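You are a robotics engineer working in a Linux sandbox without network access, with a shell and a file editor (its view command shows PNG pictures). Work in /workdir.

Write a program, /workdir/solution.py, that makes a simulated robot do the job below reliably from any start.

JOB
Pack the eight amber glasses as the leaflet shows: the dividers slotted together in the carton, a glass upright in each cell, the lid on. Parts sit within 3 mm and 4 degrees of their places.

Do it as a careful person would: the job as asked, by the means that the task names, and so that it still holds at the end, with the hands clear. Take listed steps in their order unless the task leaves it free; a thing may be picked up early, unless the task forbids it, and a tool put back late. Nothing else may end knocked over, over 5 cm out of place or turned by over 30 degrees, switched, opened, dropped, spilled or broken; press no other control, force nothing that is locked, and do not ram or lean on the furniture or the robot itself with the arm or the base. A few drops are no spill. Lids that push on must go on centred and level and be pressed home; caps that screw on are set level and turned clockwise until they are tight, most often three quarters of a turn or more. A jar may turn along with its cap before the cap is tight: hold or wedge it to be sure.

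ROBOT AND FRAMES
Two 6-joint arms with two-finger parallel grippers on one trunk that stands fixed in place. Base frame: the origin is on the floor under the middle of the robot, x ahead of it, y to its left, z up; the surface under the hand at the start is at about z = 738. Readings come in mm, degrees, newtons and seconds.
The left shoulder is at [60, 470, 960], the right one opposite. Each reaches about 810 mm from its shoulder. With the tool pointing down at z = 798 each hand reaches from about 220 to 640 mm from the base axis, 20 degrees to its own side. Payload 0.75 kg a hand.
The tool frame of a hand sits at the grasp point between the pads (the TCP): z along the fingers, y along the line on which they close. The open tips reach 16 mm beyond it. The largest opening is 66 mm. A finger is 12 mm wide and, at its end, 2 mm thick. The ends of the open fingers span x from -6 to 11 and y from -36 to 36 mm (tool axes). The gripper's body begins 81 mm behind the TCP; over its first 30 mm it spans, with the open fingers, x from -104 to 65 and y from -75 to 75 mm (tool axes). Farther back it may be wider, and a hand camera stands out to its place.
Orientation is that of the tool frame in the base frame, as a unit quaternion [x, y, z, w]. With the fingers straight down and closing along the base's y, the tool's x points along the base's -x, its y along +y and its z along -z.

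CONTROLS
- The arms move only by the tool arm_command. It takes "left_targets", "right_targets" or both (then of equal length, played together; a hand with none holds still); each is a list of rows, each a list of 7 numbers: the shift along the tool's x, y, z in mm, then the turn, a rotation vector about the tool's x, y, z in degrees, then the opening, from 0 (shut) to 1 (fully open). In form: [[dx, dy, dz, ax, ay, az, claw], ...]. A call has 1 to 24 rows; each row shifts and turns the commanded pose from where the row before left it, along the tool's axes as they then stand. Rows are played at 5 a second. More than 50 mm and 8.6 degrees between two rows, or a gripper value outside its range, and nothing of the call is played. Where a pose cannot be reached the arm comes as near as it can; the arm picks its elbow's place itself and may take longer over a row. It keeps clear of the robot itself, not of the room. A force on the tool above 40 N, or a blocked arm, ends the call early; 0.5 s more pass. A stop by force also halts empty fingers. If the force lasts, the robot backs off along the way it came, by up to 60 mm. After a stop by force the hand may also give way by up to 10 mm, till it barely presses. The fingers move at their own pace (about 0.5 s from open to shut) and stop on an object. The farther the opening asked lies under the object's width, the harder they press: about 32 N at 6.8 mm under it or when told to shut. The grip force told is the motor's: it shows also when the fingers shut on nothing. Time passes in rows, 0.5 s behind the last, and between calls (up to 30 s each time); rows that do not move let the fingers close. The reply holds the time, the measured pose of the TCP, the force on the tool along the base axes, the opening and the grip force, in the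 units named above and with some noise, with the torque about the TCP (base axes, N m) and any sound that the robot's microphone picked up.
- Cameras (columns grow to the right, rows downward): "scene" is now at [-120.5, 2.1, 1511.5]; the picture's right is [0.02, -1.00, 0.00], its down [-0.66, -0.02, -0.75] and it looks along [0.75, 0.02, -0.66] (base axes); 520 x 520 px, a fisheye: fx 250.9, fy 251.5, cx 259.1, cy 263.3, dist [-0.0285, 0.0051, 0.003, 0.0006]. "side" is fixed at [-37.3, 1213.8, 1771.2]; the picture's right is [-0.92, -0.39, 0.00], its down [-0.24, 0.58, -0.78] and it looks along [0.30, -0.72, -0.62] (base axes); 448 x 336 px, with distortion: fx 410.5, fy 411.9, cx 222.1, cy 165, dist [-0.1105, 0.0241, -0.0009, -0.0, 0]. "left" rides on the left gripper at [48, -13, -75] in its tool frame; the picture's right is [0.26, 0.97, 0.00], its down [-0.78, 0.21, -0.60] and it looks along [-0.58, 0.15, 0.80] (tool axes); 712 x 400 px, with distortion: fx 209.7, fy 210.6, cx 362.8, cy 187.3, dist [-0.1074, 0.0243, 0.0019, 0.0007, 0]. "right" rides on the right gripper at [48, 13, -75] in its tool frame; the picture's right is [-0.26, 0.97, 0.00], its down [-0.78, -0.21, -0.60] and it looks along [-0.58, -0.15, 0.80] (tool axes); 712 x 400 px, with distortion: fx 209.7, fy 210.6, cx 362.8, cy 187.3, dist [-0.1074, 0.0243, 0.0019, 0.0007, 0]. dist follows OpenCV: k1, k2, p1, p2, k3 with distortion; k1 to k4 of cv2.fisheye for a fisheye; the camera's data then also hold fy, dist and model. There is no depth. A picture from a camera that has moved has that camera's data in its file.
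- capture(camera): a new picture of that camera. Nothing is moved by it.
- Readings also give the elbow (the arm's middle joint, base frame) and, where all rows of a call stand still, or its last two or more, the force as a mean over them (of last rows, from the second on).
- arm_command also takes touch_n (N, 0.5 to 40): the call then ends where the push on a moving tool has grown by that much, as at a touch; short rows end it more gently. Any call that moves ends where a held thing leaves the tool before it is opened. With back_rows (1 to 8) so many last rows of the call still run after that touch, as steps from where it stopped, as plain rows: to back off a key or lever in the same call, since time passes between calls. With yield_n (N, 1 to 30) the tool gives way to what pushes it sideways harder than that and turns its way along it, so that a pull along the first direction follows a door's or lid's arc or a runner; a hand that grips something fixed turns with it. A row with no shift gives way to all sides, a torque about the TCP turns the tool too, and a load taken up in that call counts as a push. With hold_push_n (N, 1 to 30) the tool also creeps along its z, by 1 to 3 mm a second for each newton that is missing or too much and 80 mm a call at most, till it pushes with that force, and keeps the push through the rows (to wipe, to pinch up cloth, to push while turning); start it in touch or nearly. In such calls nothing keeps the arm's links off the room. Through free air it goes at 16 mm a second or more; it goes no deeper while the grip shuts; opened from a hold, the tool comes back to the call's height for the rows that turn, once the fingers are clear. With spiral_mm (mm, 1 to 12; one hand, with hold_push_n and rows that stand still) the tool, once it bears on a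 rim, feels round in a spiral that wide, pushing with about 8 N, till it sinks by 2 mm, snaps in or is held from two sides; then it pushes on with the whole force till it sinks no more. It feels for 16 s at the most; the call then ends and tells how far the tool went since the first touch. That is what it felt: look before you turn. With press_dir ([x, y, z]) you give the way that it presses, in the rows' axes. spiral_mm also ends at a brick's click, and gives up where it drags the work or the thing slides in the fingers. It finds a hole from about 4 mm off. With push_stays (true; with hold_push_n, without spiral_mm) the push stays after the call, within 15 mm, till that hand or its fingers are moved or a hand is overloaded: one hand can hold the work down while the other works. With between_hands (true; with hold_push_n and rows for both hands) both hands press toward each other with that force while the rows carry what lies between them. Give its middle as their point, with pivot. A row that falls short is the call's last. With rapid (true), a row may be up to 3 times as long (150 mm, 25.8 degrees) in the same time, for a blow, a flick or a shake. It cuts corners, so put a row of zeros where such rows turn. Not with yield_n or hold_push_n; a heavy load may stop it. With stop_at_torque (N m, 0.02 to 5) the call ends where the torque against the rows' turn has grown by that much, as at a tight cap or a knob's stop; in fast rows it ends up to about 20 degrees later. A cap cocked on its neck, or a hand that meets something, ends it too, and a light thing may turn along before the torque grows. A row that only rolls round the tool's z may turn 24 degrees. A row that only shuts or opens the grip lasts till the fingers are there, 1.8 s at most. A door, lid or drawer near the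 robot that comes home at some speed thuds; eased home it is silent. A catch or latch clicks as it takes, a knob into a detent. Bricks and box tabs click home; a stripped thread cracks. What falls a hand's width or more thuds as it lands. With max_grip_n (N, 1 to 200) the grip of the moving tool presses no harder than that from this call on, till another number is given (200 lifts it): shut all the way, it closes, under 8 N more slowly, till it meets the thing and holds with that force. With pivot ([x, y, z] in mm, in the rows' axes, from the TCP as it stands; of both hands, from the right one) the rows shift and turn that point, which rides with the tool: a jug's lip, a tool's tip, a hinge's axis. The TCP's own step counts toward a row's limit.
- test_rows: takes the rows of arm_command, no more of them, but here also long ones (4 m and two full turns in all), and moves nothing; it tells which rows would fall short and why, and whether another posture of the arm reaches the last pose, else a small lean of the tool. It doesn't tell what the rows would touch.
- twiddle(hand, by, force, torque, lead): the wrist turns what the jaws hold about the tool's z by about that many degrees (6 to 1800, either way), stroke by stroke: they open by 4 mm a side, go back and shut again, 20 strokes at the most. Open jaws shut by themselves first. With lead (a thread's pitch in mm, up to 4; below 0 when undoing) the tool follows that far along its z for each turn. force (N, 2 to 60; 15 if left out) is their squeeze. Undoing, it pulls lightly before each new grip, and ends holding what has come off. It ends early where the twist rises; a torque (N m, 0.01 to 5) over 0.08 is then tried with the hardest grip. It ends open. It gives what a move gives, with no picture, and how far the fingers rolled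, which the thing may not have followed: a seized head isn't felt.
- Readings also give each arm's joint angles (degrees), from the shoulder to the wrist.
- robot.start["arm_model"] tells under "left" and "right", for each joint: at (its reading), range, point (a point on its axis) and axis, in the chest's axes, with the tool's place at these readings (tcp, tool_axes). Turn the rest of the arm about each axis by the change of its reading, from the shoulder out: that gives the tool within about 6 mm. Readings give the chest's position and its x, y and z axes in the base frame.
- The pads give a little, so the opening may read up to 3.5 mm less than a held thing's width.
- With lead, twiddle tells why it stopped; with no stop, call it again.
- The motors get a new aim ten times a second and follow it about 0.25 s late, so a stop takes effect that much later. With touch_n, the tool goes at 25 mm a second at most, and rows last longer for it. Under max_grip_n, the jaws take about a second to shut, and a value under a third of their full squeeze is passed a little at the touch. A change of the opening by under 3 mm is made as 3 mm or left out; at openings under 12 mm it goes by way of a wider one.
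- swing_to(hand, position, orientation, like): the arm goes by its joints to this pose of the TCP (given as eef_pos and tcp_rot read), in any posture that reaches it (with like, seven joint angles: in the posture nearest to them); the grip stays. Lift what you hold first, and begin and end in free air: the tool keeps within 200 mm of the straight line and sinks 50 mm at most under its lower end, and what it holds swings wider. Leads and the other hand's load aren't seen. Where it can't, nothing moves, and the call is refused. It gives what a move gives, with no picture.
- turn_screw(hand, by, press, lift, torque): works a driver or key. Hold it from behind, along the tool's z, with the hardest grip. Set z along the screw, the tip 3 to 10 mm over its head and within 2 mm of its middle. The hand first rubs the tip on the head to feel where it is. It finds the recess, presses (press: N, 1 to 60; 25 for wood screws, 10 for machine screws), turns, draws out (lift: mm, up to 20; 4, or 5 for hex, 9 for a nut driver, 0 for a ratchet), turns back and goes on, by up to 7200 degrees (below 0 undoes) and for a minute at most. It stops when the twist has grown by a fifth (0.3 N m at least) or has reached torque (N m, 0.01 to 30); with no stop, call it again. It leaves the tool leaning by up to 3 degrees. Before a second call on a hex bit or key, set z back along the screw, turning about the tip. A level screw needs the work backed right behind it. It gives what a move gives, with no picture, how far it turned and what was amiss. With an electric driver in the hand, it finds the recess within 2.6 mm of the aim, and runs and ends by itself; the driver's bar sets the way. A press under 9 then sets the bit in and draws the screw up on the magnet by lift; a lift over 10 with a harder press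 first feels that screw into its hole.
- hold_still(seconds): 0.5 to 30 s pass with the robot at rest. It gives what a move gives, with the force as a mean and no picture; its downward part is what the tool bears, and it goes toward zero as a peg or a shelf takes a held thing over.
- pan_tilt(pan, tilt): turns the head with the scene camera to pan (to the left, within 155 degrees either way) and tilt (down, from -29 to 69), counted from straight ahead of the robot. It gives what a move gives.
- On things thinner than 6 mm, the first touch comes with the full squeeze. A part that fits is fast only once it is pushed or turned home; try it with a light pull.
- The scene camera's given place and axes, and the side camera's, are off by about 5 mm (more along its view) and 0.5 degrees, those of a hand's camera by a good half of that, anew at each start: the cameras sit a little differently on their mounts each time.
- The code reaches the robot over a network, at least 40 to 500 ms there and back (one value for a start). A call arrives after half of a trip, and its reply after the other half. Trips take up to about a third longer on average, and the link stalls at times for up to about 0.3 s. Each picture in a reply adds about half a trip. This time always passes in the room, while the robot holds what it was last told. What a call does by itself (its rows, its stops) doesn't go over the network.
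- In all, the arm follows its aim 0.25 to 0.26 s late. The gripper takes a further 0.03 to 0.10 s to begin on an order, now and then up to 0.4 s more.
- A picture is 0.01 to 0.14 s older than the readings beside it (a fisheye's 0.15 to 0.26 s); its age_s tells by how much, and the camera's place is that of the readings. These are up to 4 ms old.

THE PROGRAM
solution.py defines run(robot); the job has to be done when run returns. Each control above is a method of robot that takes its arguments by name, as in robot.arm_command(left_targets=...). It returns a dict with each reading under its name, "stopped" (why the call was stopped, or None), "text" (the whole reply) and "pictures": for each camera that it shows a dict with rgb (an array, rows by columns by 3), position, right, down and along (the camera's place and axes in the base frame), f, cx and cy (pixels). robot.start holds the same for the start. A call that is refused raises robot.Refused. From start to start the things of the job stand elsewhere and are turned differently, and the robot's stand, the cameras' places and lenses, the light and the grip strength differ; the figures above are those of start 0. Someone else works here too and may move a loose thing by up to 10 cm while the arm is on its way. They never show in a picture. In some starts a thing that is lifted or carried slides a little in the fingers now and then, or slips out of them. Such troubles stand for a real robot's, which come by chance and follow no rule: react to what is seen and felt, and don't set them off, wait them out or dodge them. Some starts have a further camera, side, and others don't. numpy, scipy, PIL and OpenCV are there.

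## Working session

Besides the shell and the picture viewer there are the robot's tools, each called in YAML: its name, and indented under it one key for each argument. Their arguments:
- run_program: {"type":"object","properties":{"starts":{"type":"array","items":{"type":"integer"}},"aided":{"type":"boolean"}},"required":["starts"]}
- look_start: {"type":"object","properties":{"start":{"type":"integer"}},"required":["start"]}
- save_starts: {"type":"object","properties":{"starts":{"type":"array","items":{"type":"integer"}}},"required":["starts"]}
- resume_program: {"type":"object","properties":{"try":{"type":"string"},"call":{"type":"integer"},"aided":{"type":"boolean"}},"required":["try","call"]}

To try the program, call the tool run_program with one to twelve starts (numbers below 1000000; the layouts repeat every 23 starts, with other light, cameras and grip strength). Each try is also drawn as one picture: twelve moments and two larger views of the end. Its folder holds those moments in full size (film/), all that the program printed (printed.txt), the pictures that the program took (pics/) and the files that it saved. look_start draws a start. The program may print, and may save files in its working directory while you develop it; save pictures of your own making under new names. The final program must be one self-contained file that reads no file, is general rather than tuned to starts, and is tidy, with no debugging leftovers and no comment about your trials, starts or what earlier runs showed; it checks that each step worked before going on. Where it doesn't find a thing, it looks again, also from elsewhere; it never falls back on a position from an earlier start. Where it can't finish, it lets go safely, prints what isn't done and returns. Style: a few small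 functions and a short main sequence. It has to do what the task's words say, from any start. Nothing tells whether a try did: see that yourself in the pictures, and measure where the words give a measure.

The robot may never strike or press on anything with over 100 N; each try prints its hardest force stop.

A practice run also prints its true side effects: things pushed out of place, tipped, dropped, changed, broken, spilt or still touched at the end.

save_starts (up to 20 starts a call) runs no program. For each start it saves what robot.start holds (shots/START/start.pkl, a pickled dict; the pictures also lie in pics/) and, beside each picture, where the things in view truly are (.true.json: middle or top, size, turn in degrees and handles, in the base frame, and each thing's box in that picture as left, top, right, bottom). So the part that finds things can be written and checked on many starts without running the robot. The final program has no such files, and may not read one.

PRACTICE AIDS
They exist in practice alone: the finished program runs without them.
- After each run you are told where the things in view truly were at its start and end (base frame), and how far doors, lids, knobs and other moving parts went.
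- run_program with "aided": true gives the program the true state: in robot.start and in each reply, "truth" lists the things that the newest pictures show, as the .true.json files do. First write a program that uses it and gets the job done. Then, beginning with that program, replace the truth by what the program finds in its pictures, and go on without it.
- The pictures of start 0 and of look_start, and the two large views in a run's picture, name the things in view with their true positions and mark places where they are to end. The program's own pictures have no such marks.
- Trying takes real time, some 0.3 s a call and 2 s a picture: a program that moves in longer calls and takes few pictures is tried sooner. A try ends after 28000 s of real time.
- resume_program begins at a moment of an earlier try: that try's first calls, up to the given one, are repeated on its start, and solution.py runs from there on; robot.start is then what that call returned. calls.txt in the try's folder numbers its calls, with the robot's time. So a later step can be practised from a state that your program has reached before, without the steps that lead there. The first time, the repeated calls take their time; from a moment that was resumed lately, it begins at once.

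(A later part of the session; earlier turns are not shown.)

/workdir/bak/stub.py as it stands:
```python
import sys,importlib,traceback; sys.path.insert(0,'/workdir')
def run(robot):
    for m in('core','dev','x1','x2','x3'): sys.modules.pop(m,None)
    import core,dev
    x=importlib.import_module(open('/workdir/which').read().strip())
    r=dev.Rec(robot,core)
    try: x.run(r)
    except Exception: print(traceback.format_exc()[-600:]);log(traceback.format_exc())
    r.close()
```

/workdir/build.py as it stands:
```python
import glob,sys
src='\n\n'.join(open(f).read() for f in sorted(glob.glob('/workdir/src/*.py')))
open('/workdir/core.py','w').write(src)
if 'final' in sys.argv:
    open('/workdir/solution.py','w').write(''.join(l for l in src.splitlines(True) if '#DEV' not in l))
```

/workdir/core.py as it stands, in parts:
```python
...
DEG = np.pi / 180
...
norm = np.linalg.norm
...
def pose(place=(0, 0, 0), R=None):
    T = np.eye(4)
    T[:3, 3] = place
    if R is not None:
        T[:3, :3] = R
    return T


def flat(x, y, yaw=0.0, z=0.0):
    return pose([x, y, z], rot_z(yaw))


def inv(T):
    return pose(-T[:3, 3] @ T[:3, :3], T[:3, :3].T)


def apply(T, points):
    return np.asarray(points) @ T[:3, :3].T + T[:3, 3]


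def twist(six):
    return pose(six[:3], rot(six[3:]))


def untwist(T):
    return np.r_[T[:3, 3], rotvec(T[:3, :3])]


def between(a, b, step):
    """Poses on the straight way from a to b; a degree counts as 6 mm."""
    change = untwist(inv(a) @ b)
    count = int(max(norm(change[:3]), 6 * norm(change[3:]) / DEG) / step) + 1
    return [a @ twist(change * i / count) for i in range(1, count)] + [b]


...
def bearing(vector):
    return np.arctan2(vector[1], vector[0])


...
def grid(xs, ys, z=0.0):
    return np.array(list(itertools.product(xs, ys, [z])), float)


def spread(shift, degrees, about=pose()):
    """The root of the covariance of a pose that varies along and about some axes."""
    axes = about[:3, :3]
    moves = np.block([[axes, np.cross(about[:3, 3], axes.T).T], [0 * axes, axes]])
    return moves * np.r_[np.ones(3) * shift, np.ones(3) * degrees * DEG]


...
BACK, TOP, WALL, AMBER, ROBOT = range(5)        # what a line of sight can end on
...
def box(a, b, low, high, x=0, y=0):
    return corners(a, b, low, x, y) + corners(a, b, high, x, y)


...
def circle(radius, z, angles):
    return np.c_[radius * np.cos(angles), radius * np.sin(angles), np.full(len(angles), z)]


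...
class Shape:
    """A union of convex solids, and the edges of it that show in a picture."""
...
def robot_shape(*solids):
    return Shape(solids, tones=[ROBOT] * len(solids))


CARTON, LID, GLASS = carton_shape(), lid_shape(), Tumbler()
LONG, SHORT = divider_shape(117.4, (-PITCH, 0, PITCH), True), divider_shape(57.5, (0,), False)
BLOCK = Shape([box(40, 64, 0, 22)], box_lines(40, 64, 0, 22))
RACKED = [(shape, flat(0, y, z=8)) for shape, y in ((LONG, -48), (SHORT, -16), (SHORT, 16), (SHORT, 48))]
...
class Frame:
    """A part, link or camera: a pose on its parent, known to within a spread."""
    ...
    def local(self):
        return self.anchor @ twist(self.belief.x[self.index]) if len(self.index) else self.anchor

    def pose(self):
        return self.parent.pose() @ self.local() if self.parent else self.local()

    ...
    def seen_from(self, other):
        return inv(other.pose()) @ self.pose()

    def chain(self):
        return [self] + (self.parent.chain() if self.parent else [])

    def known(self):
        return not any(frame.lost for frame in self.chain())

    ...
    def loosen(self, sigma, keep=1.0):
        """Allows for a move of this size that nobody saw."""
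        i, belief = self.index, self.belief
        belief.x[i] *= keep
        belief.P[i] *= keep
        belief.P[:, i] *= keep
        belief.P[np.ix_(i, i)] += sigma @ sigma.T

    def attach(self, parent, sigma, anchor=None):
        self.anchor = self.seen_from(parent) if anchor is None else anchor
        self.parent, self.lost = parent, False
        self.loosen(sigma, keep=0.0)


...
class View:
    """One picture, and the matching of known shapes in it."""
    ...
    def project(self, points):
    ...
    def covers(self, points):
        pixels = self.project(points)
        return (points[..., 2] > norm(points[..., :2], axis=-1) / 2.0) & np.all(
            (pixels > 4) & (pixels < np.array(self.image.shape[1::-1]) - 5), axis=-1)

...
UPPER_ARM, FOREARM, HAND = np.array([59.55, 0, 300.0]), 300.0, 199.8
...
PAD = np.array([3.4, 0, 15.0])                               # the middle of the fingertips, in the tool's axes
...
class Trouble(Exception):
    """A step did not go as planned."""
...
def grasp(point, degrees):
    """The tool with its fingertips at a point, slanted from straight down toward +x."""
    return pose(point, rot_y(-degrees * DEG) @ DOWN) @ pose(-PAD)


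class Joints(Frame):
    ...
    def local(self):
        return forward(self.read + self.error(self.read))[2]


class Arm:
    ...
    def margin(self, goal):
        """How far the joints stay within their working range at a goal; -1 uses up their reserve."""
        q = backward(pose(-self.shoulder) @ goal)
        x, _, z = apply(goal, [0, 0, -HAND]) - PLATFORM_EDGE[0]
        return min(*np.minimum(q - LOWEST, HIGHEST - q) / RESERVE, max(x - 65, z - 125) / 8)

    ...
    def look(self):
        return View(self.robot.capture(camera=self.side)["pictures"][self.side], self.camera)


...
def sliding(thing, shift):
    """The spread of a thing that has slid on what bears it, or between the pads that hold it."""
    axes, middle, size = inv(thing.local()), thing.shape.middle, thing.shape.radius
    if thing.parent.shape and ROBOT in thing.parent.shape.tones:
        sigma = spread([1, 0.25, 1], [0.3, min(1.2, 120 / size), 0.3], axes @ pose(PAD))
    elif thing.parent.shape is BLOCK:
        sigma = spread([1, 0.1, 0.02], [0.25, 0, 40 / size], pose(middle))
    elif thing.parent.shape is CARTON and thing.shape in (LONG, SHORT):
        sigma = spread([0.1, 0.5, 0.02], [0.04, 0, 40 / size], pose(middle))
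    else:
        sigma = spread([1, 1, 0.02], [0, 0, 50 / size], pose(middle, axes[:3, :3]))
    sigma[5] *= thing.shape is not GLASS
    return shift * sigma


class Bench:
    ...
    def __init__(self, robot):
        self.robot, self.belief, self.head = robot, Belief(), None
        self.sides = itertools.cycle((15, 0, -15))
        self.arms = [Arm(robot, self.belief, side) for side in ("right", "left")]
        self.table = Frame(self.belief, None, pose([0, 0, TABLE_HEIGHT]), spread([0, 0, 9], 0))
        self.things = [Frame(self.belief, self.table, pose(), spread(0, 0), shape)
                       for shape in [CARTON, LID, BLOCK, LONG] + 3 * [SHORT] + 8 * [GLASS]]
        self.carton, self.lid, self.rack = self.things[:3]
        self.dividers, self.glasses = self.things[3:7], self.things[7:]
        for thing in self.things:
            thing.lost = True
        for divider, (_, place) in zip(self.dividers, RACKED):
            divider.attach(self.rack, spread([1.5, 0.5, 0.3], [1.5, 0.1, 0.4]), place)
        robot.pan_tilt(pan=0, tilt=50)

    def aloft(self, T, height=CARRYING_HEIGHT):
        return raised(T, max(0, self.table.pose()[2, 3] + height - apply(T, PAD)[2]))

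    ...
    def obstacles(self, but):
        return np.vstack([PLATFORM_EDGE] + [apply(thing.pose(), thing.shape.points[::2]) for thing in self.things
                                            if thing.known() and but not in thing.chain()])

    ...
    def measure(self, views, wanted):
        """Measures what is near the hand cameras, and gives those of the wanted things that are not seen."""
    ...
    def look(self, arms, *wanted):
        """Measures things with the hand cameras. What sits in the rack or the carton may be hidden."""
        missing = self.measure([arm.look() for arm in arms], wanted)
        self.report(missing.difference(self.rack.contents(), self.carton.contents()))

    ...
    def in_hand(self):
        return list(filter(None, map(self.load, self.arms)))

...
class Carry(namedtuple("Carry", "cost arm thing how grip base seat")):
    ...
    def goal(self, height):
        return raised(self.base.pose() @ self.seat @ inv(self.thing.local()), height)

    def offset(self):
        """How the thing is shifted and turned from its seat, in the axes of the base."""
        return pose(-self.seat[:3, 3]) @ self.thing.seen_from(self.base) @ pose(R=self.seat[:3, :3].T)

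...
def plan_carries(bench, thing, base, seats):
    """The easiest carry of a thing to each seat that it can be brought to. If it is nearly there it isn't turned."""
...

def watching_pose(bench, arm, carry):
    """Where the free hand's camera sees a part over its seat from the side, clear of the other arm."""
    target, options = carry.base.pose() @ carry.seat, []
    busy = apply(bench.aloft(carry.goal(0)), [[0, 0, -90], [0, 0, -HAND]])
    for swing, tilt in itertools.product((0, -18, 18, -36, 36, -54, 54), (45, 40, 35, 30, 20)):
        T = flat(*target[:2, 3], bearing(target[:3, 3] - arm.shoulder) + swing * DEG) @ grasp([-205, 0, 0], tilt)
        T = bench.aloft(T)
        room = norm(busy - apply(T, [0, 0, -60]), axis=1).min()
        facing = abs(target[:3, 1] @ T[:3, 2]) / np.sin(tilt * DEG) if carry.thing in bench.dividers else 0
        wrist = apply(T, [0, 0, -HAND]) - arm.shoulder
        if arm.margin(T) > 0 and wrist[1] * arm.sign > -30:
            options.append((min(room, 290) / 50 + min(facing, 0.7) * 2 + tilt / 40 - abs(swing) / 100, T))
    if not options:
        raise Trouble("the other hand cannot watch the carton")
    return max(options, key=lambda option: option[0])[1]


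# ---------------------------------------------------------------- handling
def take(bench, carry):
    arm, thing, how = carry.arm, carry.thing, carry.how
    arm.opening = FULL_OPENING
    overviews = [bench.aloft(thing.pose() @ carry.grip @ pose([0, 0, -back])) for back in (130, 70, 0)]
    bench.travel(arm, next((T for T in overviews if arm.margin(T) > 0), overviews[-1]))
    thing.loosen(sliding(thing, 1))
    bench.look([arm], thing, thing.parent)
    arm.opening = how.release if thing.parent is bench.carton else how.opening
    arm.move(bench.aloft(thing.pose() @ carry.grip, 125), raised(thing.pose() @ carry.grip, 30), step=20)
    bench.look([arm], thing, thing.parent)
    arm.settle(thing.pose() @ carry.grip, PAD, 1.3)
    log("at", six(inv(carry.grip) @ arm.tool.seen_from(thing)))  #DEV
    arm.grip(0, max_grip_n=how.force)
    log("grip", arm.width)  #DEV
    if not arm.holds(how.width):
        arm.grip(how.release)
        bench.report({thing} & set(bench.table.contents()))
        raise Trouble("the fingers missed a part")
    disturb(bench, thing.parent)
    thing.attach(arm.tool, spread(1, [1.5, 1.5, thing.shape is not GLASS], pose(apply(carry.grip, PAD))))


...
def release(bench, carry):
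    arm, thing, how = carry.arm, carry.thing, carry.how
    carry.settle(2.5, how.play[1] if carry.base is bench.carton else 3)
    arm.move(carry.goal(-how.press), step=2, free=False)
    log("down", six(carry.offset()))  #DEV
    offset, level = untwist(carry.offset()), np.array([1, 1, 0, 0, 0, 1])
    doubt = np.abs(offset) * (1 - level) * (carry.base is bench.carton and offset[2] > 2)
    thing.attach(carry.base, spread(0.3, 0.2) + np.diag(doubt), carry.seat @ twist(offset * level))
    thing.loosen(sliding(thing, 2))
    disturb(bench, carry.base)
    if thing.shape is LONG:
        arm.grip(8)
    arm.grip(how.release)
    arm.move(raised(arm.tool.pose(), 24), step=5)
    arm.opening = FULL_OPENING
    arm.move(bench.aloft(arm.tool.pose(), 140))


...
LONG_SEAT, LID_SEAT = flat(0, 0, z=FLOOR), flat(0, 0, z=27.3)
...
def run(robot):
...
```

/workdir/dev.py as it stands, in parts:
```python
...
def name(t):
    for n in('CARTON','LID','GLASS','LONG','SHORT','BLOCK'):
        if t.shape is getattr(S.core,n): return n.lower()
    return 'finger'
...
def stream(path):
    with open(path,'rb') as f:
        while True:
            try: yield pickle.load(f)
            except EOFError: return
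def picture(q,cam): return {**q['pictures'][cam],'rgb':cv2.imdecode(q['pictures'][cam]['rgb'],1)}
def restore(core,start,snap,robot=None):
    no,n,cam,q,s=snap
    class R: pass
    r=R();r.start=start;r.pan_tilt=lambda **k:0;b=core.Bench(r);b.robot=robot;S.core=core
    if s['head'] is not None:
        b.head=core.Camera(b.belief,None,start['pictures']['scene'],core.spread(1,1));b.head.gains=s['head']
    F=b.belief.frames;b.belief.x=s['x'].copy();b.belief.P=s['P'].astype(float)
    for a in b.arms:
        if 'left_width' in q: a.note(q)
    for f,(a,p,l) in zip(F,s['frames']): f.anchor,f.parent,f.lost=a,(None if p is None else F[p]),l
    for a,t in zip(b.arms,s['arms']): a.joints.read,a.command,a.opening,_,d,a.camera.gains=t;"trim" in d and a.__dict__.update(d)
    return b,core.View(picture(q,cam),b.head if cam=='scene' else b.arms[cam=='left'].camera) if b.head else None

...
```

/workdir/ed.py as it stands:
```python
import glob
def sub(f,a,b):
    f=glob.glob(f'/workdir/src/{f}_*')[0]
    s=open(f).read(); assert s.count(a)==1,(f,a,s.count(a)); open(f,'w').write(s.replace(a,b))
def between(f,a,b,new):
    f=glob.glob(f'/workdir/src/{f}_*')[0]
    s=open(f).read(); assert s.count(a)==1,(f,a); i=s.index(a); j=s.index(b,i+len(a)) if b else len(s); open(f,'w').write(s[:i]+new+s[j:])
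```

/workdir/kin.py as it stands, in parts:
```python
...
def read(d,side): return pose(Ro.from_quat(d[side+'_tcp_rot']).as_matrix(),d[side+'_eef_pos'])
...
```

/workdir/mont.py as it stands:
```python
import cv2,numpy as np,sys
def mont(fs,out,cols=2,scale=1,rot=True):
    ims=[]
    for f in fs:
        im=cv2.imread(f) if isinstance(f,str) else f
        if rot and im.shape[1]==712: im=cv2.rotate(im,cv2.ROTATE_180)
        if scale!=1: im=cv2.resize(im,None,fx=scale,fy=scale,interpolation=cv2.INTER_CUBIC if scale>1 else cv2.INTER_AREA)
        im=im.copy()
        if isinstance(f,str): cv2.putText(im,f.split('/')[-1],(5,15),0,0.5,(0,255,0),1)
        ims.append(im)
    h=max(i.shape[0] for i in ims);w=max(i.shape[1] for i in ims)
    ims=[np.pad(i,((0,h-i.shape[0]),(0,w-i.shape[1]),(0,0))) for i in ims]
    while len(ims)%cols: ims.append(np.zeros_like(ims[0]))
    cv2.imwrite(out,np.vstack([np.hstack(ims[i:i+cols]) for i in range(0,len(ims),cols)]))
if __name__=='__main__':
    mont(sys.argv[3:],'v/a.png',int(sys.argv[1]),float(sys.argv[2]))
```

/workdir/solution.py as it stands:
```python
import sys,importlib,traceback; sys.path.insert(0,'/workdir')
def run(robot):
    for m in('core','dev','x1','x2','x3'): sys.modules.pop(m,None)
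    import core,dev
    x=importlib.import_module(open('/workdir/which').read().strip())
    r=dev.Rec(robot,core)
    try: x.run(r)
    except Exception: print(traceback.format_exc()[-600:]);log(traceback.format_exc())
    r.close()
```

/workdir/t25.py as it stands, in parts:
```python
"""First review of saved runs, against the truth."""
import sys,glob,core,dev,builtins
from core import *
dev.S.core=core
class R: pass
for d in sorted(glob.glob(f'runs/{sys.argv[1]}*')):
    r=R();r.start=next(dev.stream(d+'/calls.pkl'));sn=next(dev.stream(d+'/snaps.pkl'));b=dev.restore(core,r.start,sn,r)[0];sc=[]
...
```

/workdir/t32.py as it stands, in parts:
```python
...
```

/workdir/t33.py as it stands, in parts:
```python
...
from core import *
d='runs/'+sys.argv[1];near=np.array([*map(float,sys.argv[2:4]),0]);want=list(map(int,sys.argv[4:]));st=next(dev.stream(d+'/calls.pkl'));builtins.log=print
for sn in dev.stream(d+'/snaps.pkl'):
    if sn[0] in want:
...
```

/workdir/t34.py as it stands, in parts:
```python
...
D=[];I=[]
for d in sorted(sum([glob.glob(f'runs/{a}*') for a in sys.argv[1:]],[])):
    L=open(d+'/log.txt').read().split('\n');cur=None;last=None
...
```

```bash
cd /workdir && export OPENBLAS_NUM_THREADS=1 && cat > t35.py <<'E'
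"""Change of the in-hand pose (tool axes, about the pad) from the grip to the third look."""
import sys,glob,core,dev,builtins
from core import *
A={}
for d in sorted(sum([glob.glob(f'runs/{a}*') for a in sys.argv[1:]],[])):
    st=next(dev.stream(d+'/calls.pkl'));b=None;R={}
    for sn in dev.stream(d+'/snaps.pkl'):
        if b is None: b=dev.restore(core,st,sn)[0];F=b.belief.frames;tools=[F.index(a.tool) for a in b.arms]
        s=sn[4]
        for t in b.things:
            a,p,l=s['frames'][F.index(t)]
            if p in tools: R.setdefault((t,a.tobytes()),[a]).append(a@twist(s['x'][t.index]))
    for (t,_),L in R.items():
        if len(L)>2:
            e=L[min(5,len(L)-1)];off=apply(inv(e),PAD);y=off[1] if t.shape is not GLASS else off[:2]@e[1,:2]
            A.setdefault(name(t),[]).append([*six(pose(-PAD)@e@inv(L[0])@pose(PAD)),abs(y)-60.6 if t is b.carton else y*np.sign(e[1,1] if t.shape is not GLASS else 1)])
np.set_printoptions(precision=2)
for k,v in A.items():
    v=np.array(v);m=np.median(v,0);print(k,len(v),'med',m,'\n   rob',np.median(abs(v-m),0)*1.48,'p97',np.percentile(abs(v),97,0))
E
python3 t35.py 024 025
```

```text
glass 217 med [-0.1   0.   -0.2  -0.1  -0.6   0.    0.01] 
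   rob [0.3  0.74 0.44 0.3  0.3  0.15 0.17] p97 [1.5  1.55 2.3  1.05 1.2  0.45 0.82]
carton 19 med [ 0.    0.1  -0.4   0.1  -0.1   0.1  -0.12] 
   rob [0.15 0.59 0.59 0.74 0.15 0.15 0.1 ] p97 [0.5  1.54 0.85 0.85 2.19 0.3  0.57]
long 26 med [ 0.2   0.    0.05  0.1   0.25  0.05 -0.05] 
   rob [0.3  0.44 0.59 0.15 0.22 0.15 0.09] p97 [0.53 1.15 1.38 1.38 2.8  0.45 1.12]
short 76 med [-0.2   0.    0.3   0.1   0.1   0.1  -0.02] 
   rob [0.3  0.52 0.52 0.15 0.52 0.15 0.11] p97 [0.8  1.45 1.95 3.25 2.8  0.5  2.41]
lid 22 med [ 0.45  0.4  -0.1   0.2  -0.2   0.   -0.35] 
   rob [0.44 0.44 0.3  0.15 0.15 0.15 0.09] p97 [1.61 1.62 3.19 0.44 0.5  0.2  0.51]
```

```bash
cd /workdir && export OPENBLAS_NUM_THREADS=1 && cat ev.sh; cat $(grep -o 't[0-9]*\.py' ev.sh | sort -u | head -1) | head -50; python3 - <<'E'
import core,dev,builtins,cv2,glob
from core import *
from mont import mont
ims=[]
for d,n in (('025_start219',180),('025_start210',53),('023_start209',20),('023_start214',62)):
  d='runs/'+d;st=next(dev.stream(d+'/calls.pkl'));print(st['chest position'])
  for sn in dev.stream(d+'/snaps.pkl'):
    if sn[0]==n:
        b,v=dev.restore(core,st,sn);im=np.clip(v.lens['rgb'][...,::-1]**.7*5.3,0,255).astype('uint8').copy();print(v.camera.pose()[:3,3])
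        for x,z,c in((205,840,(0,255,0)),(160,840,(0,0,255)),(205,740,(255,0,0))):
            p=apply(inv(v.camera.pose()),grid([x],range(-700,700,10),z));
            for u in v.project(p[v.covers(p)]): cv2.circle(im,tuple(u.round().astype(int)),1,c,-1)
        ims.append(im[::-1,::-1]);break
mont(ims,'v/a.png',2,1,False)
E
```

```text
export OPENBLAS_NUM_THREADS=1; python3 t31.py 021 0 .5 $2 & python3 t31.py 021 1 .5 $2; wait; python3 t32.py $1 | ./sq
"""t31.py RUN part share [module]: false slides and recovery from made-up slides in follow()."""
import sys,glob,dev,pickle,importlib
sys.path.append('/tmp');core=importlib.import_module(sys.argv[4] if len(sys.argv)>4 else 'core');globals().update({k:v for k,v in vars(core).items() if k[0]!='_'})
out=[];rng=np.random.default_rng(0)
for d in sorted(glob.glob(f'runs/{sys.argv[1]}*'))[int(sys.argv[2])::2]:
    st=next(dev.stream(d+'/calls.pkl'));prev=None
    for sn in dev.stream(d+'/snaps.pkl'):
        pair=prev and prev[1]==sn[1]-1 and 'scene' not in(prev[2],sn[2]);p,prev=prev,sn
        if not pair or (d.endswith('213') and sn[0]>44): continue
        u,z=rng.random(),rng.normal(size=6)
        if u>float(sys.argv[3]): continue
        b,v=dev.restore(core,st,sn);views=[View(dev.picture(p[3],p[2]),b.arms[p[2]=='left'].camera),v];b.told=[];b.notes={}
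        if not b.in_hand() or (b.in_hand()[0].shape is GLASS and u>float(sys.argv[3])/3): continue
        if max(w.find(b.carton).support for w in views)<.3: continue
        for t in [b.dividers[0]]*(b.in_hand()[0].shape is SHORT)+b.in_hand():
            t.loosen(sliding(t,.8));x,P,a=b.belief.x.copy(),b.belief.P.copy(),t.anchor;T0=t.local()
            pts=t.shape.vertices if t.shape is not GLASS else np.array([[0,0,0],[0,0,80.]])
            err=lambda:norm(apply(t.local(),pts)-apply(T0,pts),axis=1).max()
            s=b.follow(views,t);e0=err();told=b.told[-1];T0=t.local() if e0<3 else T0
            b.belief.x,b.belief.P=x.copy(),P.copy();k=sliding(t,1)@z;t.anchor=a@twist(k);e=err();t.anchor=a@twist(k*(5+12*abs(z[0])%12)/norm(apply(twist(k),pts)-pts,axis=1).max());e1=err()
            s1=b.follow(views,t);out.append((name(t)+(' held' if t in b.in_hand() else ''),s,e0,'SLID' in told,e1,s1,err(),d[-3:],sn[0],told,b.told[-1]));t.anchor=a;b.belief.x,b.belief.P=x,P
pickle.dump(out,open(f'/tmp/fol{sys.argv[2]}.pkl','wb'))
[-0.2, -0.0, 959.8]
[ 97.8 151.6 944.1]
[0.1, -0.0, 960.1]
[342.3 293.9 952.4]
[-0.1, 0.0, 960.0]
[ 220.6  168.7 1013.1]
[-0.2, -0.1, 959.9]
[255.  379.2 852.4]
```

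View /workdir/v/a.png

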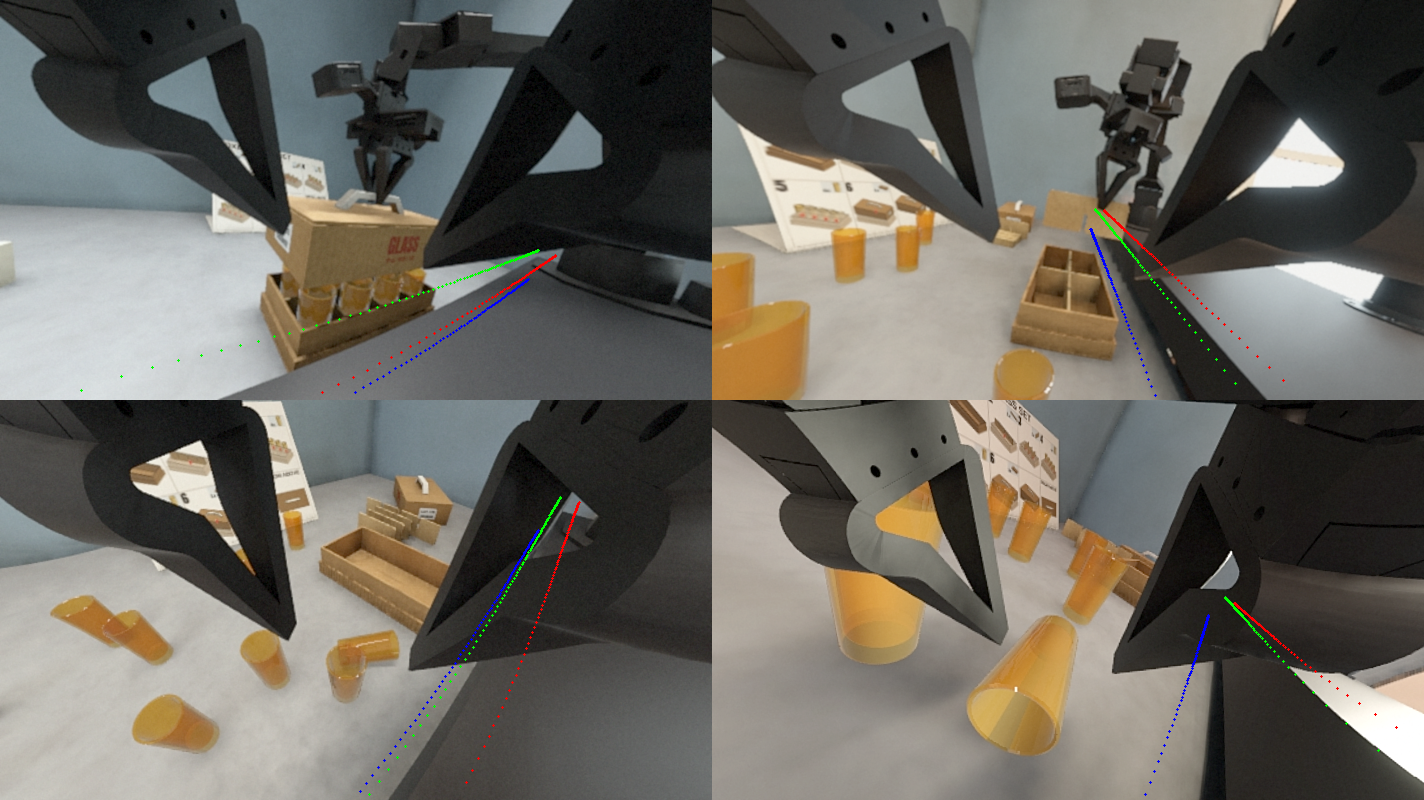

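```bash
cd /workdir && export OPENBLAS_NUM_THREADS=1 && cp -r src bak/src025 && cat > /tmp/e.py <<'E'
from ed import *
sub('b','''BLOCK = Shape(''','''PLATFORM = robot_shape(box(181, 700, 0, 835))
BLOCK = Shape(''')
sub('f','''        robot.pan_tilt(pan=0, tilt=50)
''','''        self.platform = Frame(self.belief, None, pose(), shape=PLATFORM)
        robot.pan_tilt(pan=0, tilt=50)
''')
sub('f','''        sigma = spread([1, 0.25, 1], [0.3, min(1.2, 120 / size), 0.3], axes @ pose(PAD))
''','''        play = 0.08 if thing.shape in (LONG, SHORT) else 0.28
        sigma = spread([1, play, 1], [play, min(1.2, 120 / size), play], axes @ pose(PAD))
''')
sub('f','''for thing in self.things
                                            if thing.known() and but not in thing.chain()])''','''
                                            for thing in self.things if but not in thing.chain()])''')
sub('f','''thing.shape.points[::2]) 
''','''thing.shape.points[::2])
''')
sub('h','''    thing.attach(arm.tool, spread(1, [1.5, 1.5, thing.shape is not GLASS], pose(apply(carry.grip, PAD))))
''','''    held, pinched = thing.seen_from(arm.tool), apply(carry.grip, PAD)
    thing.attach(arm.tool, spread(0.2, 0.2, pose(pinched)), pose([0, -apply(held, pinched)[1], 0]) @ held)
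    thing.loosen(sliding(thing, 1.2))
''')
sub('h','''    offset, level = untwist(carry.offset()), np.array([1, 1, 0, 0, 0, 1])
    doubt = np.abs(offset) * (1 - level) * (carry.base is bench.carton and offset[2] > 2)
    thing.attach(carry.base, spread(0.3, 0.2) + np.diag(doubt), carry.seat @ twist(offset * level))
''','''    offset, level = untwist(inv(carry.seat) @ thing.seen_from(carry.base)), np.array([1, 1, 0, 0, 0, 1])
    doubt = np.abs(offset) * (1 - level) * (carry.base is bench.carton and offset[2] > 2)
    room = 1 if thing.shape in (SHORT, LID) else np.inf
    thing.attach(carry.base, spread(0.3, 0.2) + np.diag(doubt), carry.seat @ twist(offset.clip(-room, room) * level))
''')
between('g','def watching_pose(',None,'''def watching_pose(bench, arm, carry):
    """Where the free hand's camera sees a part over its seat from the side, clear of the other arm."""
    target, options = carry.base.pose() @ carry.seat, []
    busy = apply(bench.aloft(carry.goal(0)), [[0, 0, -90], [0, 0, -HAND]])
    for swing, tilt in itertools.product((0, -18, 18, -36, 36, -54, 54), (45, 40, 35, 30, 20)):
        T = flat(*target[:2, 3], bearing(target[:3, 3] - arm.shoulder) + swing * DEG) @ grasp([-205, 0, 0], tilt)
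        T = bench.aloft(T)
        room = min(290, norm(busy - apply(T, [0, 0, -60]), axis=1).min())
        facing = abs(target[:3, 1] @ T[:3, 2]) / np.sin(tilt * DEG) if carry.thing in bench.dividers else 0
        behind = max(0, PLATFORM.vertices[:, 0].max() - (T @ arm.camera.local())[0, 3])
        wrist = apply(T, [0, 0, -HAND]) - arm.shoulder
        if arm.margin(T) > 0 and wrist[1] * arm.sign > -30:
            options.append((room / 50 + min(facing, 0.7) * 2 + tilt / 40 - abs(swing) / 100 - behind / 120, T))
    if not options:
        raise Trouble("the other hand cannot watch the carton")
    return max(options, key=lambda option: option[0])[1]
''')
E
python3 - < /tmp/e.py; python3 build.py; python3 - <<'E'
s=open('dev.py').read()
s=s.replace("F=b.belief.frames;b.belief.x=s['x'].copy()","F=b.belief.frames;F=F if len(F)==len(s['frames']) else [f for f in F if f is not b.platform];b.belief.x=s['x'].copy()")
open('dev.py','w').write(s)
E
git diff --no-index bak/src025 src | grep -E '^[+-]' | grep -n obstacles; grep -n -A3 "def obstacles" core.py; python3 - <<'E'
import core,dev,builtins
from core import *
d='runs/025_start219';st=next(dev.stream(d+'/calls.pkl'));builtins.log=print;p=None
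for sn in dev.stream(d+'/snaps.pkl'):
    if sn[0] in(180,182,189,191):
        b,v=dev.restore(core,st,sn);b.measure([View(dev.picture(p[3],p[2]),b.arms[p[2]=='left'].camera),v],[b.carton,b.lid])
        c=next(plan_carries(b,b.lid,b.carton,[LID_SEAT]));print((watching_pose(b,b.arms[1],c)@b.arms[1].camera.local())[:3,3])
    p=sn
E
```

```text
819:    def obstacles(self, but):
820-        return np.vstack([PLATFORM_EDGE] + [apply(thing.pose(), thing.shape.points[::2])
821-                                            for thing in self.things if but not in thing.chain()])
822-bash: git: command not found
Traceback (most recent call last):
  File "<stdin>", line 6, in <module>
  File "/workdir/core.py", line 850, in measure
    self.told += [f"{name(thing)[0]}{view.last.support * 100:.0f}"]  #DEV
                                     ^^^^^^^^^
AttributeError: 'View' object has no attribute 'last'. Did you mean: 'cast'?
```

```bash
cd /workdir && export OPENBLAS_NUM_THREADS=1 && cat >> dev.py <<'E'
def replay(core,run,pics):
    """Benches and views (both hands' where taken together) of a logged run."""
    d='runs/'+run;st=next(stream(d+'/calls.pkl'));builtins.log=print;p=None;V=core.View
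    if not hasattr(V,'m1'):
        V.m1=V.match
        def match(v,t): v.last=V.m1(v,t);return v.last
        V.match=match
    for sn in stream(d+'/snaps.pkl'):
        if sn[0] in pics:
            b,v=restore(core,st,sn);b.told=[];b.notes={};pair=p and p[1]==sn[1]-1 and 'scene' not in(p[2],sn[2])
            yield sn[0],b,([V(picture(p[3],p[2]),b.arms[p[2]=='left'].camera)] if pair else [])+[v]
        p=sn
        if sn[0]>=max(pics): return
E
python3 - <<'E'
import core,dev
from core import *
for n,b,V in dev.replay(core,'025_start219',(180,182,189,191)):
    b.measure(V,[b.carton,b.lid])
    c=next(plan_carries(b,b.lid,b.carton,[LID_SEAT]));print((watching_pose(b,b.arms[1],c)@b.arms[1].camera.local())[:3,3])
for n,b,V in dev.replay(core,'025_start210',(53,)):
    t=b.in_hand()[0];held=t.anchor;p=apply(inv(held),PAD)*[1,0,1];t.attach(t.parent,spread(.2,.2,pose(p)),pose([0,-apply(held,p)[1],0])@held);t.loosen(sliding(t,1.45));b.measure(V,[b.carton,t])
E
```

```text
 see carton 0/30 e47,14,14 lid 70/45 e172,141,130 [ 0.7 -1.2 -0.3 -0.2 -0.7  0.2] l0 l17 s0 s0 s0
[264.3 238.3 944.3]
 see carton 0/21 e18,-8,-8 lid 61/55 e174,147,135 [ 0.3 -0.  -0.3  0.2 -0.   0.2] l0 l0 s0 s0 s0 g0 g0 g0 g0 g0 g0
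[264.3 238.3 944.3]
 see carton 0/23 e25,6,6 lid 63/54 e174,148,139 [ 0.1 -0.1 -0.4  0.1 -0.1  0.2] l0 l0 s0 s0 s0 g0 g0 g0 g0 g0 g0
[264.3 238.5 944.3]
 see carton SLID 0/41 e25,27,27 [ 0.2  3.8 -0.   0.   0.   0. ] lid 61/78 e196,170,163 [ 0.4 -0.1 -0.5  0.1 -0.1  0.3] l0 l0 s0 s0 s0 g0 g0 g0 g0 g0 g0 g0 g0
[262.2 239.  944.3]
 see carton 46/59 e155,124,121 l37 l59 short 27/63 e105,75,68 [ 0.4 -0.1  0.1 -0.1 -0.4 -0. ] s67 g0 g40
```

```bash
cd /workdir && export OPENBLAS_NUM_THREADS=1 && cat > /tmp/e.py <<'E'
from ed import *
sub('b','PLATFORM = robot_shape(box(181, 700, 0, 835))','PLATFORM = Shape([box(181, 700, 0, 835)], tones=[BACK])')
sub('f','''                        self.told += [f"{name(thing)[0]}{view.last.support * 100:.0f}"]  #DEV''','''                        self.told += [f"{name(thing)[0]}{view.last.support * 100:.0f}"] * bool(view.last.support)  #DEV''')
E
python3 - < /tmp/e.py; python3 build.py final; cp solution.py bak/final026.py; python3 - <<'E'
import core,dev
from core import *
for n,b,V in dev.replay(core,'025_start219',(180,191)):
    b.measure(V,[b.carton,b.lid])
E
python3 t25.py 025_start21 | tail -3; cat dry.py | head -40; grep -n "log(\|self.told\|self.notes\|name(\|six(" solution.py
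```

```text
 see carton 0/30 e46,13,13 lid 79/46 e182,143,145 [ 0.3 -0.9  0.4 -0.3 -0.5 -0.1] l16
 see carton 0/22 e26,13,13 lid 81/78 e216,180,180 [ 0.2 -0.1 -0.2 -0.1 -0.   0.1]
214 scores 1.56 1.71 1.17 1.53 err [ 7  4  5  5  5  5  9 11 10 11 10 12 12  9]
216 scores 1.64 1.75 1.21 1.81 err [ 8  5  6  7  7  8 12 16 13 16 11 10 17 16]
219 scores 1.68 1.85 1.24 1.72 err [18 21 19 19 19 18 17 20 14 17 19 17 23 16]
"""Replays a recorded run's replies (as long as the calls are of the same kind)."""
import sys,os,time,core,dev
from t9 import load
class Fake:
    class Refused(Exception): pass
    def __init__(s,path): s.start,s.calls=load(path);s.i=0;s.n=int(sys.argv[2]) if len(sys.argv)>2 else len(s.calls)
    def __getattr__(s,k):
        def f(**kw):
            j=s.i
            if k=='capture':
                while j<s.n and s.calls[j][0]!='capture': j+=1
                if j>=s.n or s.calls[j][1]!=kw: raise SystemExit(f'replay ends at {j}')
                s.i=j+1;return s.calls[j][2]
            while j<s.n and s.calls[j][0]!='capture': j+=1
            while s.calls[j-1][0]=='capture': j-=1
            return s.calls[j-1][2]
        return f
os.makedirs('/tmp/dry',exist_ok=True)
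r=dev.Rec(Fake(sys.argv[1]),core,'/tmp/dry')
try: core.run(r)
finally: dev.flush()
528:        evidence = np.log(4 * np.sqrt(abs(support * mean)) + 0.1) / (1 + 20 / share.sum())
```

run_program:
  starts: [235,236,237]

```text
start 235: the program ran to its end; ended at 1318 s after 568 calls; force stops 0; side effects: none; picture: runs/026_start235/film.png
truly, at the start (base frame, mm): glassware carton middle [553.0, -176.0, 765.0], turned 8.0 degrees; long divider middle [538.0, -429.0, 769.0], turned -1.0 degrees; short divider middle [540.0, -333.0, 769.0], turned -1.0 degrees; short divider middle [539.0, -365.0, 769.0], turned -1.0 degrees; short divider middle [538.0, -397.0, 769.0], turned -1.0 degrees; amber glass middle [422.0, 1.0, 775.0], turned 150.0 degrees; amber glass middle [317.0, 33.0, 775.0], turned -153.0 degrees; amber glass middle [425.0, 197.0, 775.0], turned 92.0 degrees; amber glass middle [552.0, 46.0, 775.0], turned -18.0 degrees; amber glass middle [568.0, 152.0, 775.0], turned 104.0 degrees; amber glass middle [654.0, 190.0, 775.0], turned 153.0 degrees; amber glass middle [644.0, 47.0, 775.0], turned 160.0 degrees; amber glass middle [728.0, 244.0, 775.0], turned 85.0 degrees; carton lid middle [521.0, -595.0, 780.0], turned 37.0 degrees; arrow block middle [485.0, 330.0, 764.0], turned -87.0 degrees; letter f block middle [488.0, 410.0, 764.0], turned -95.0 degrees
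truly, at the end (base frame, mm): glassware carton middle [378.0, -121.0, 765.0], turned 0.0 degrees; long divider middle [377.0, -121.0, 765.0], turned 0.0 degrees; short divider middle [378.0, -121.0, 765.0], turned 90.0 degrees; short divider middle [438.0, -121.0, 765.0], turned 90.0 degrees; short divider middle [317.0, -121.0, 765.0], turned 90.0 degrees; amber glass middle [347.0, -91.0, 779.0], turned 141.0 degrees; amber glass middle [408.0, -90.0, 779.0], turned -163.0 degrees; amber glass middle [287.0, -90.0, 779.0], turned 73.0 degrees; amber glass middle [347.0, -150.0, 779.0], turned -48.0 degrees; amber glass middle [467.0, -90.0, 779.0], turned 127.0 degrees; amber glass middle [407.0, -150.0, 779.0], turned 174.0 degrees; amber glass middle [288.0, -151.0, 779.0], turned 100.0 degrees; amber glass middle [466.0, -151.0, 779.0], turned 86.0 degrees; carton lid middle [378.0, -120.0, 808.0], turned 0.0 degrees; letter f block middle [488.0, 410.0, 764.0], turned -95.0 degrees; letter o block middle [490.0, 490.0, 764.0], turned -93.0 degrees
The glasses are packed.

start 236: the program ran to its end; ended at 1129 s after 542 calls; force stops 0; side effects: none; picture: runs/026_start236/film.png
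truly, at the start (base frame, mm): glassware carton middle [483.0, -11.0, 773.0], turned -90.0 degrees; long divider middle [471.0, -288.0, 777.0], turned -2.0 degrees; short divider middle [474.0, -192.0, 777.0], turned -2.0 degrees; short divider middle [473.0, -224.0, 777.0], turned -2.0 degrees; short divider middle [472.0, -256.0, 777.0], turned -2.0 degrees; amber glass middle [339.0, -54.0, 783.0], turned 68.0 degrees; amber glass middle [706.0, 318.0, 783.0], turned -124.0 degrees; amber glass middle [322.0, 263.0, 783.0], turned -78.0 degrees; amber glass middle [454.0, 160.0, 783.0], turned -13.0 degrees; amber glass middle [575.0, 191.0, 783.0], turned 39.0 degrees; amber glass middle [678.0, 126.0, 783.0], turned 31.0 degrees; amber glass middle [607.0, -36.0, 783.0], turned -52.0 degrees; amber glass middle [386.0, 335.0, 783.0], turned -33.0 degrees; carton lid middle [529.0, -468.0, 788.0], turned -153.0 degrees; slotted block middle [472.0, -240.0, 754.0], turned -2.0 degrees
truly, at the end (base frame, mm): glassware carton middle [319.0, -41.0, 773.0], turned -90.0 degrees; long divider middle [318.0, -39.0, 773.0], turned 90.0 degrees; short divider middle [319.0, -40.0, 773.0], turned 0.0 degrees; short divider middle [319.0, -100.0, 773.0], turned 0.0 degrees; short divider middle [319.0, 21.0, 773.0], turned 1.0 degrees; amber glass middle [289.0, -71.0, 787.0], turned 88.0 degrees; amber glass middle [348.0, -10.0, 787.0], turned -164.0 degrees; amber glass middle [288.0, 50.0, 787.0], turned -87.0 degrees; amber glass middle [289.0, -132.0, 787.0], turned -42.0 degrees; amber glass middle [349.0, -70.0, 787.0], turned 10.0 degrees; amber glass middle [349.0, -130.0, 787.0], turned -10.0 degrees; amber glass middle [348.0, 49.0, 787.0], turned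 18.0 degrees; amber glass middle [288.0, -11.0, 787.0], turned -53.0 degrees; carton lid middle [319.0, -41.0, 816.0], turned -90.0 degrees; arrow block middle [430.0, 489.0, 772.0], turned -85.0 degrees; letter f block middle [429.0, 569.0, 772.0], turned -93.0 degrees
The glasses are packed.

start 237: the program ran to its end; ended at 1423 s after 551 calls; force stops 0; side effects: none; picture: runs/026_start237/film.png
truly, at the start (base frame, mm): glassware carton middle [380.0, -138.0, 773.0], turned 101.0 degrees; long divider middle [603.0, -229.0, 777.0], turned 33.0 degrees; short divider middle [552.0, -148.0, 777.0], turned 33.0 degrees; short divider middle [569.0, -175.0, 777.0], turned 33.0 degrees; short divider middle [586.0, -202.0, 777.0], turned 33.0 degrees; amber glass middle [512.0, 309.0, 783.0], turned -158.0 degrees; amber glass middle [493.0, 157.0, 783.0], turned 71.0 degrees; amber glass middle [535.0, 235.0, 783.0], turned 83.0 degrees; amber glass middle [275.0, 217.0, 783.0], turned 149.0 degrees; amber glass middle [577.0, 164.0, 783.0], turned -90.0 degrees; amber glass middle [442.0, 62.0, 783.0], turned -59.0 degrees; amber glass middle [675.0, 250.0, 783.0], turned 81.0 degrees; amber glass middle [559.0, -8.0, 783.0], turned -5.0 degrees; carton lid middle [476.0, -450.0, 788.0], turned 9.0 degrees; slotted block middle [577.0, -188.0, 754.0], turned 33.0 degrees; arrow block middle [390.0, 502.0, 772.0], turned -81.0 degrees
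truly, at the end (base frame, mm): glassware carton middle [377.0, -137.0, 773.0], turned 101.0 degrees; long divider middle [376.0, -137.0, 773.0], turned 101.0 degrees; short divider middle [377.0, -137.0, 773.0], turned 11.0 degrees; short divider middle [388.0, -196.0, 773.0], turned 11.0 degrees; short divider middle [365.0, -78.0, 773.0], turned 11.0 degrees; amber glass middle [330.0, -54.0, 787.0], turned 167.0 degrees; amber glass middle [353.0, -174.0, 787.0], turned 1.0 degrees; amber glass middle [340.0, -113.0, 787.0], turned 86.0 degrees; amber glass middle [365.0, -231.0, 787.0], turned 30.0 degrees; amber glass middle [402.0, -103.0, 787.0], turned -115.0 degrees; amber glass middle [389.0, -43.0, 787.0], turned -57.0 degrees; amber glass middle [413.0, -161.0, 787.0], turned 93.0 degrees; amber glass middle [424.0, -219.0, 787.0], turned -70.0 degrees; carton lid middle [378.0, -136.0, 816.0], turned 101.0 degrees; arrow block middle [390.0, 502.0, 772.0], turned -81.0 degrees; letter f block middle [385.0, 582.0, 772.0], turned -89.0 degrees
The glasses are packed.
```

View /workdir/runs/026_start235/film.png

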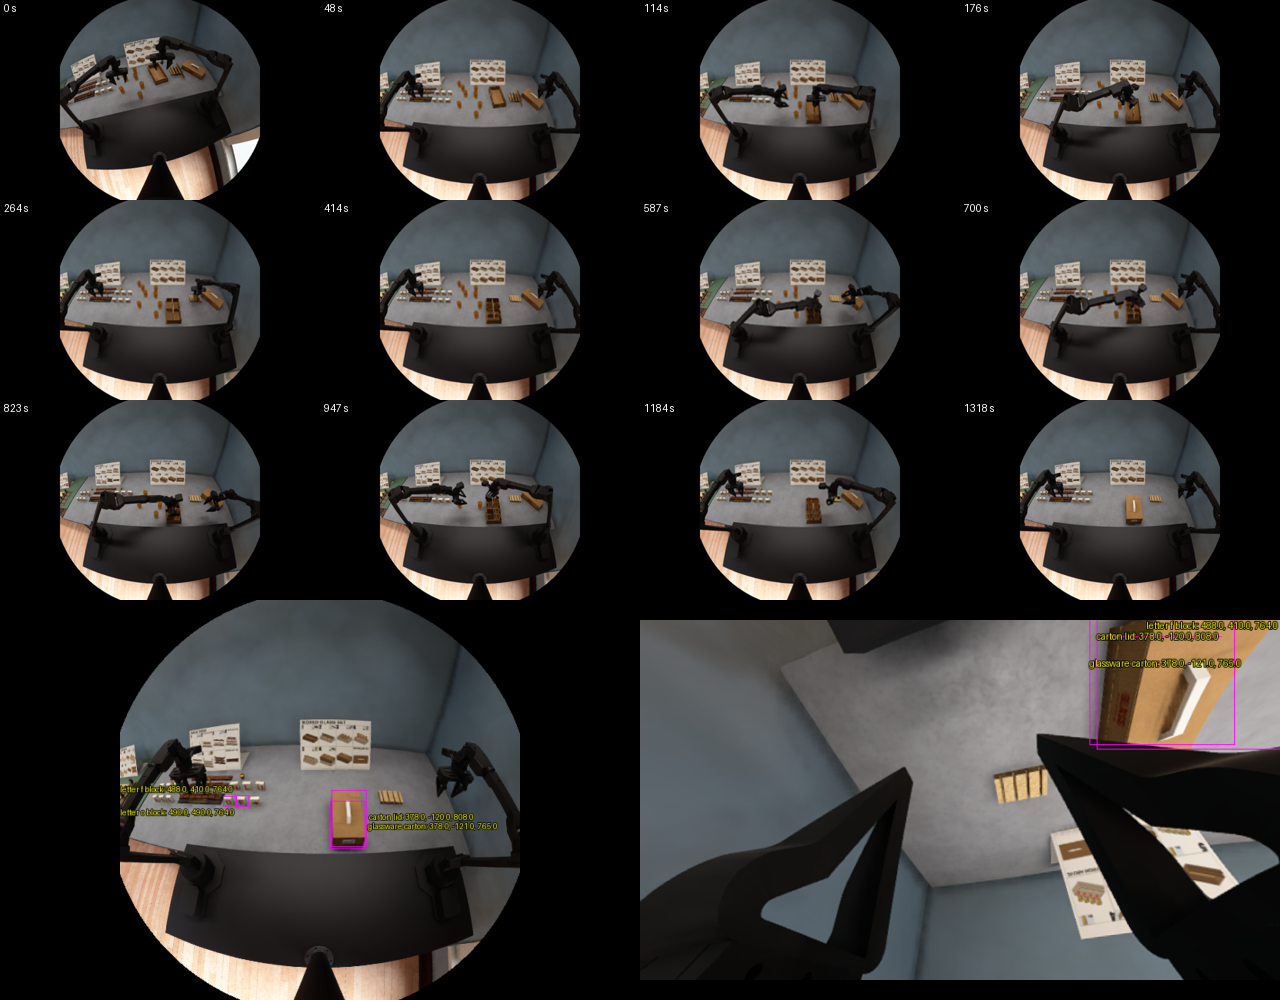

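```bash
cd /workdir && cp bak/stub.py solution.py && cat which
```

```text
core
```

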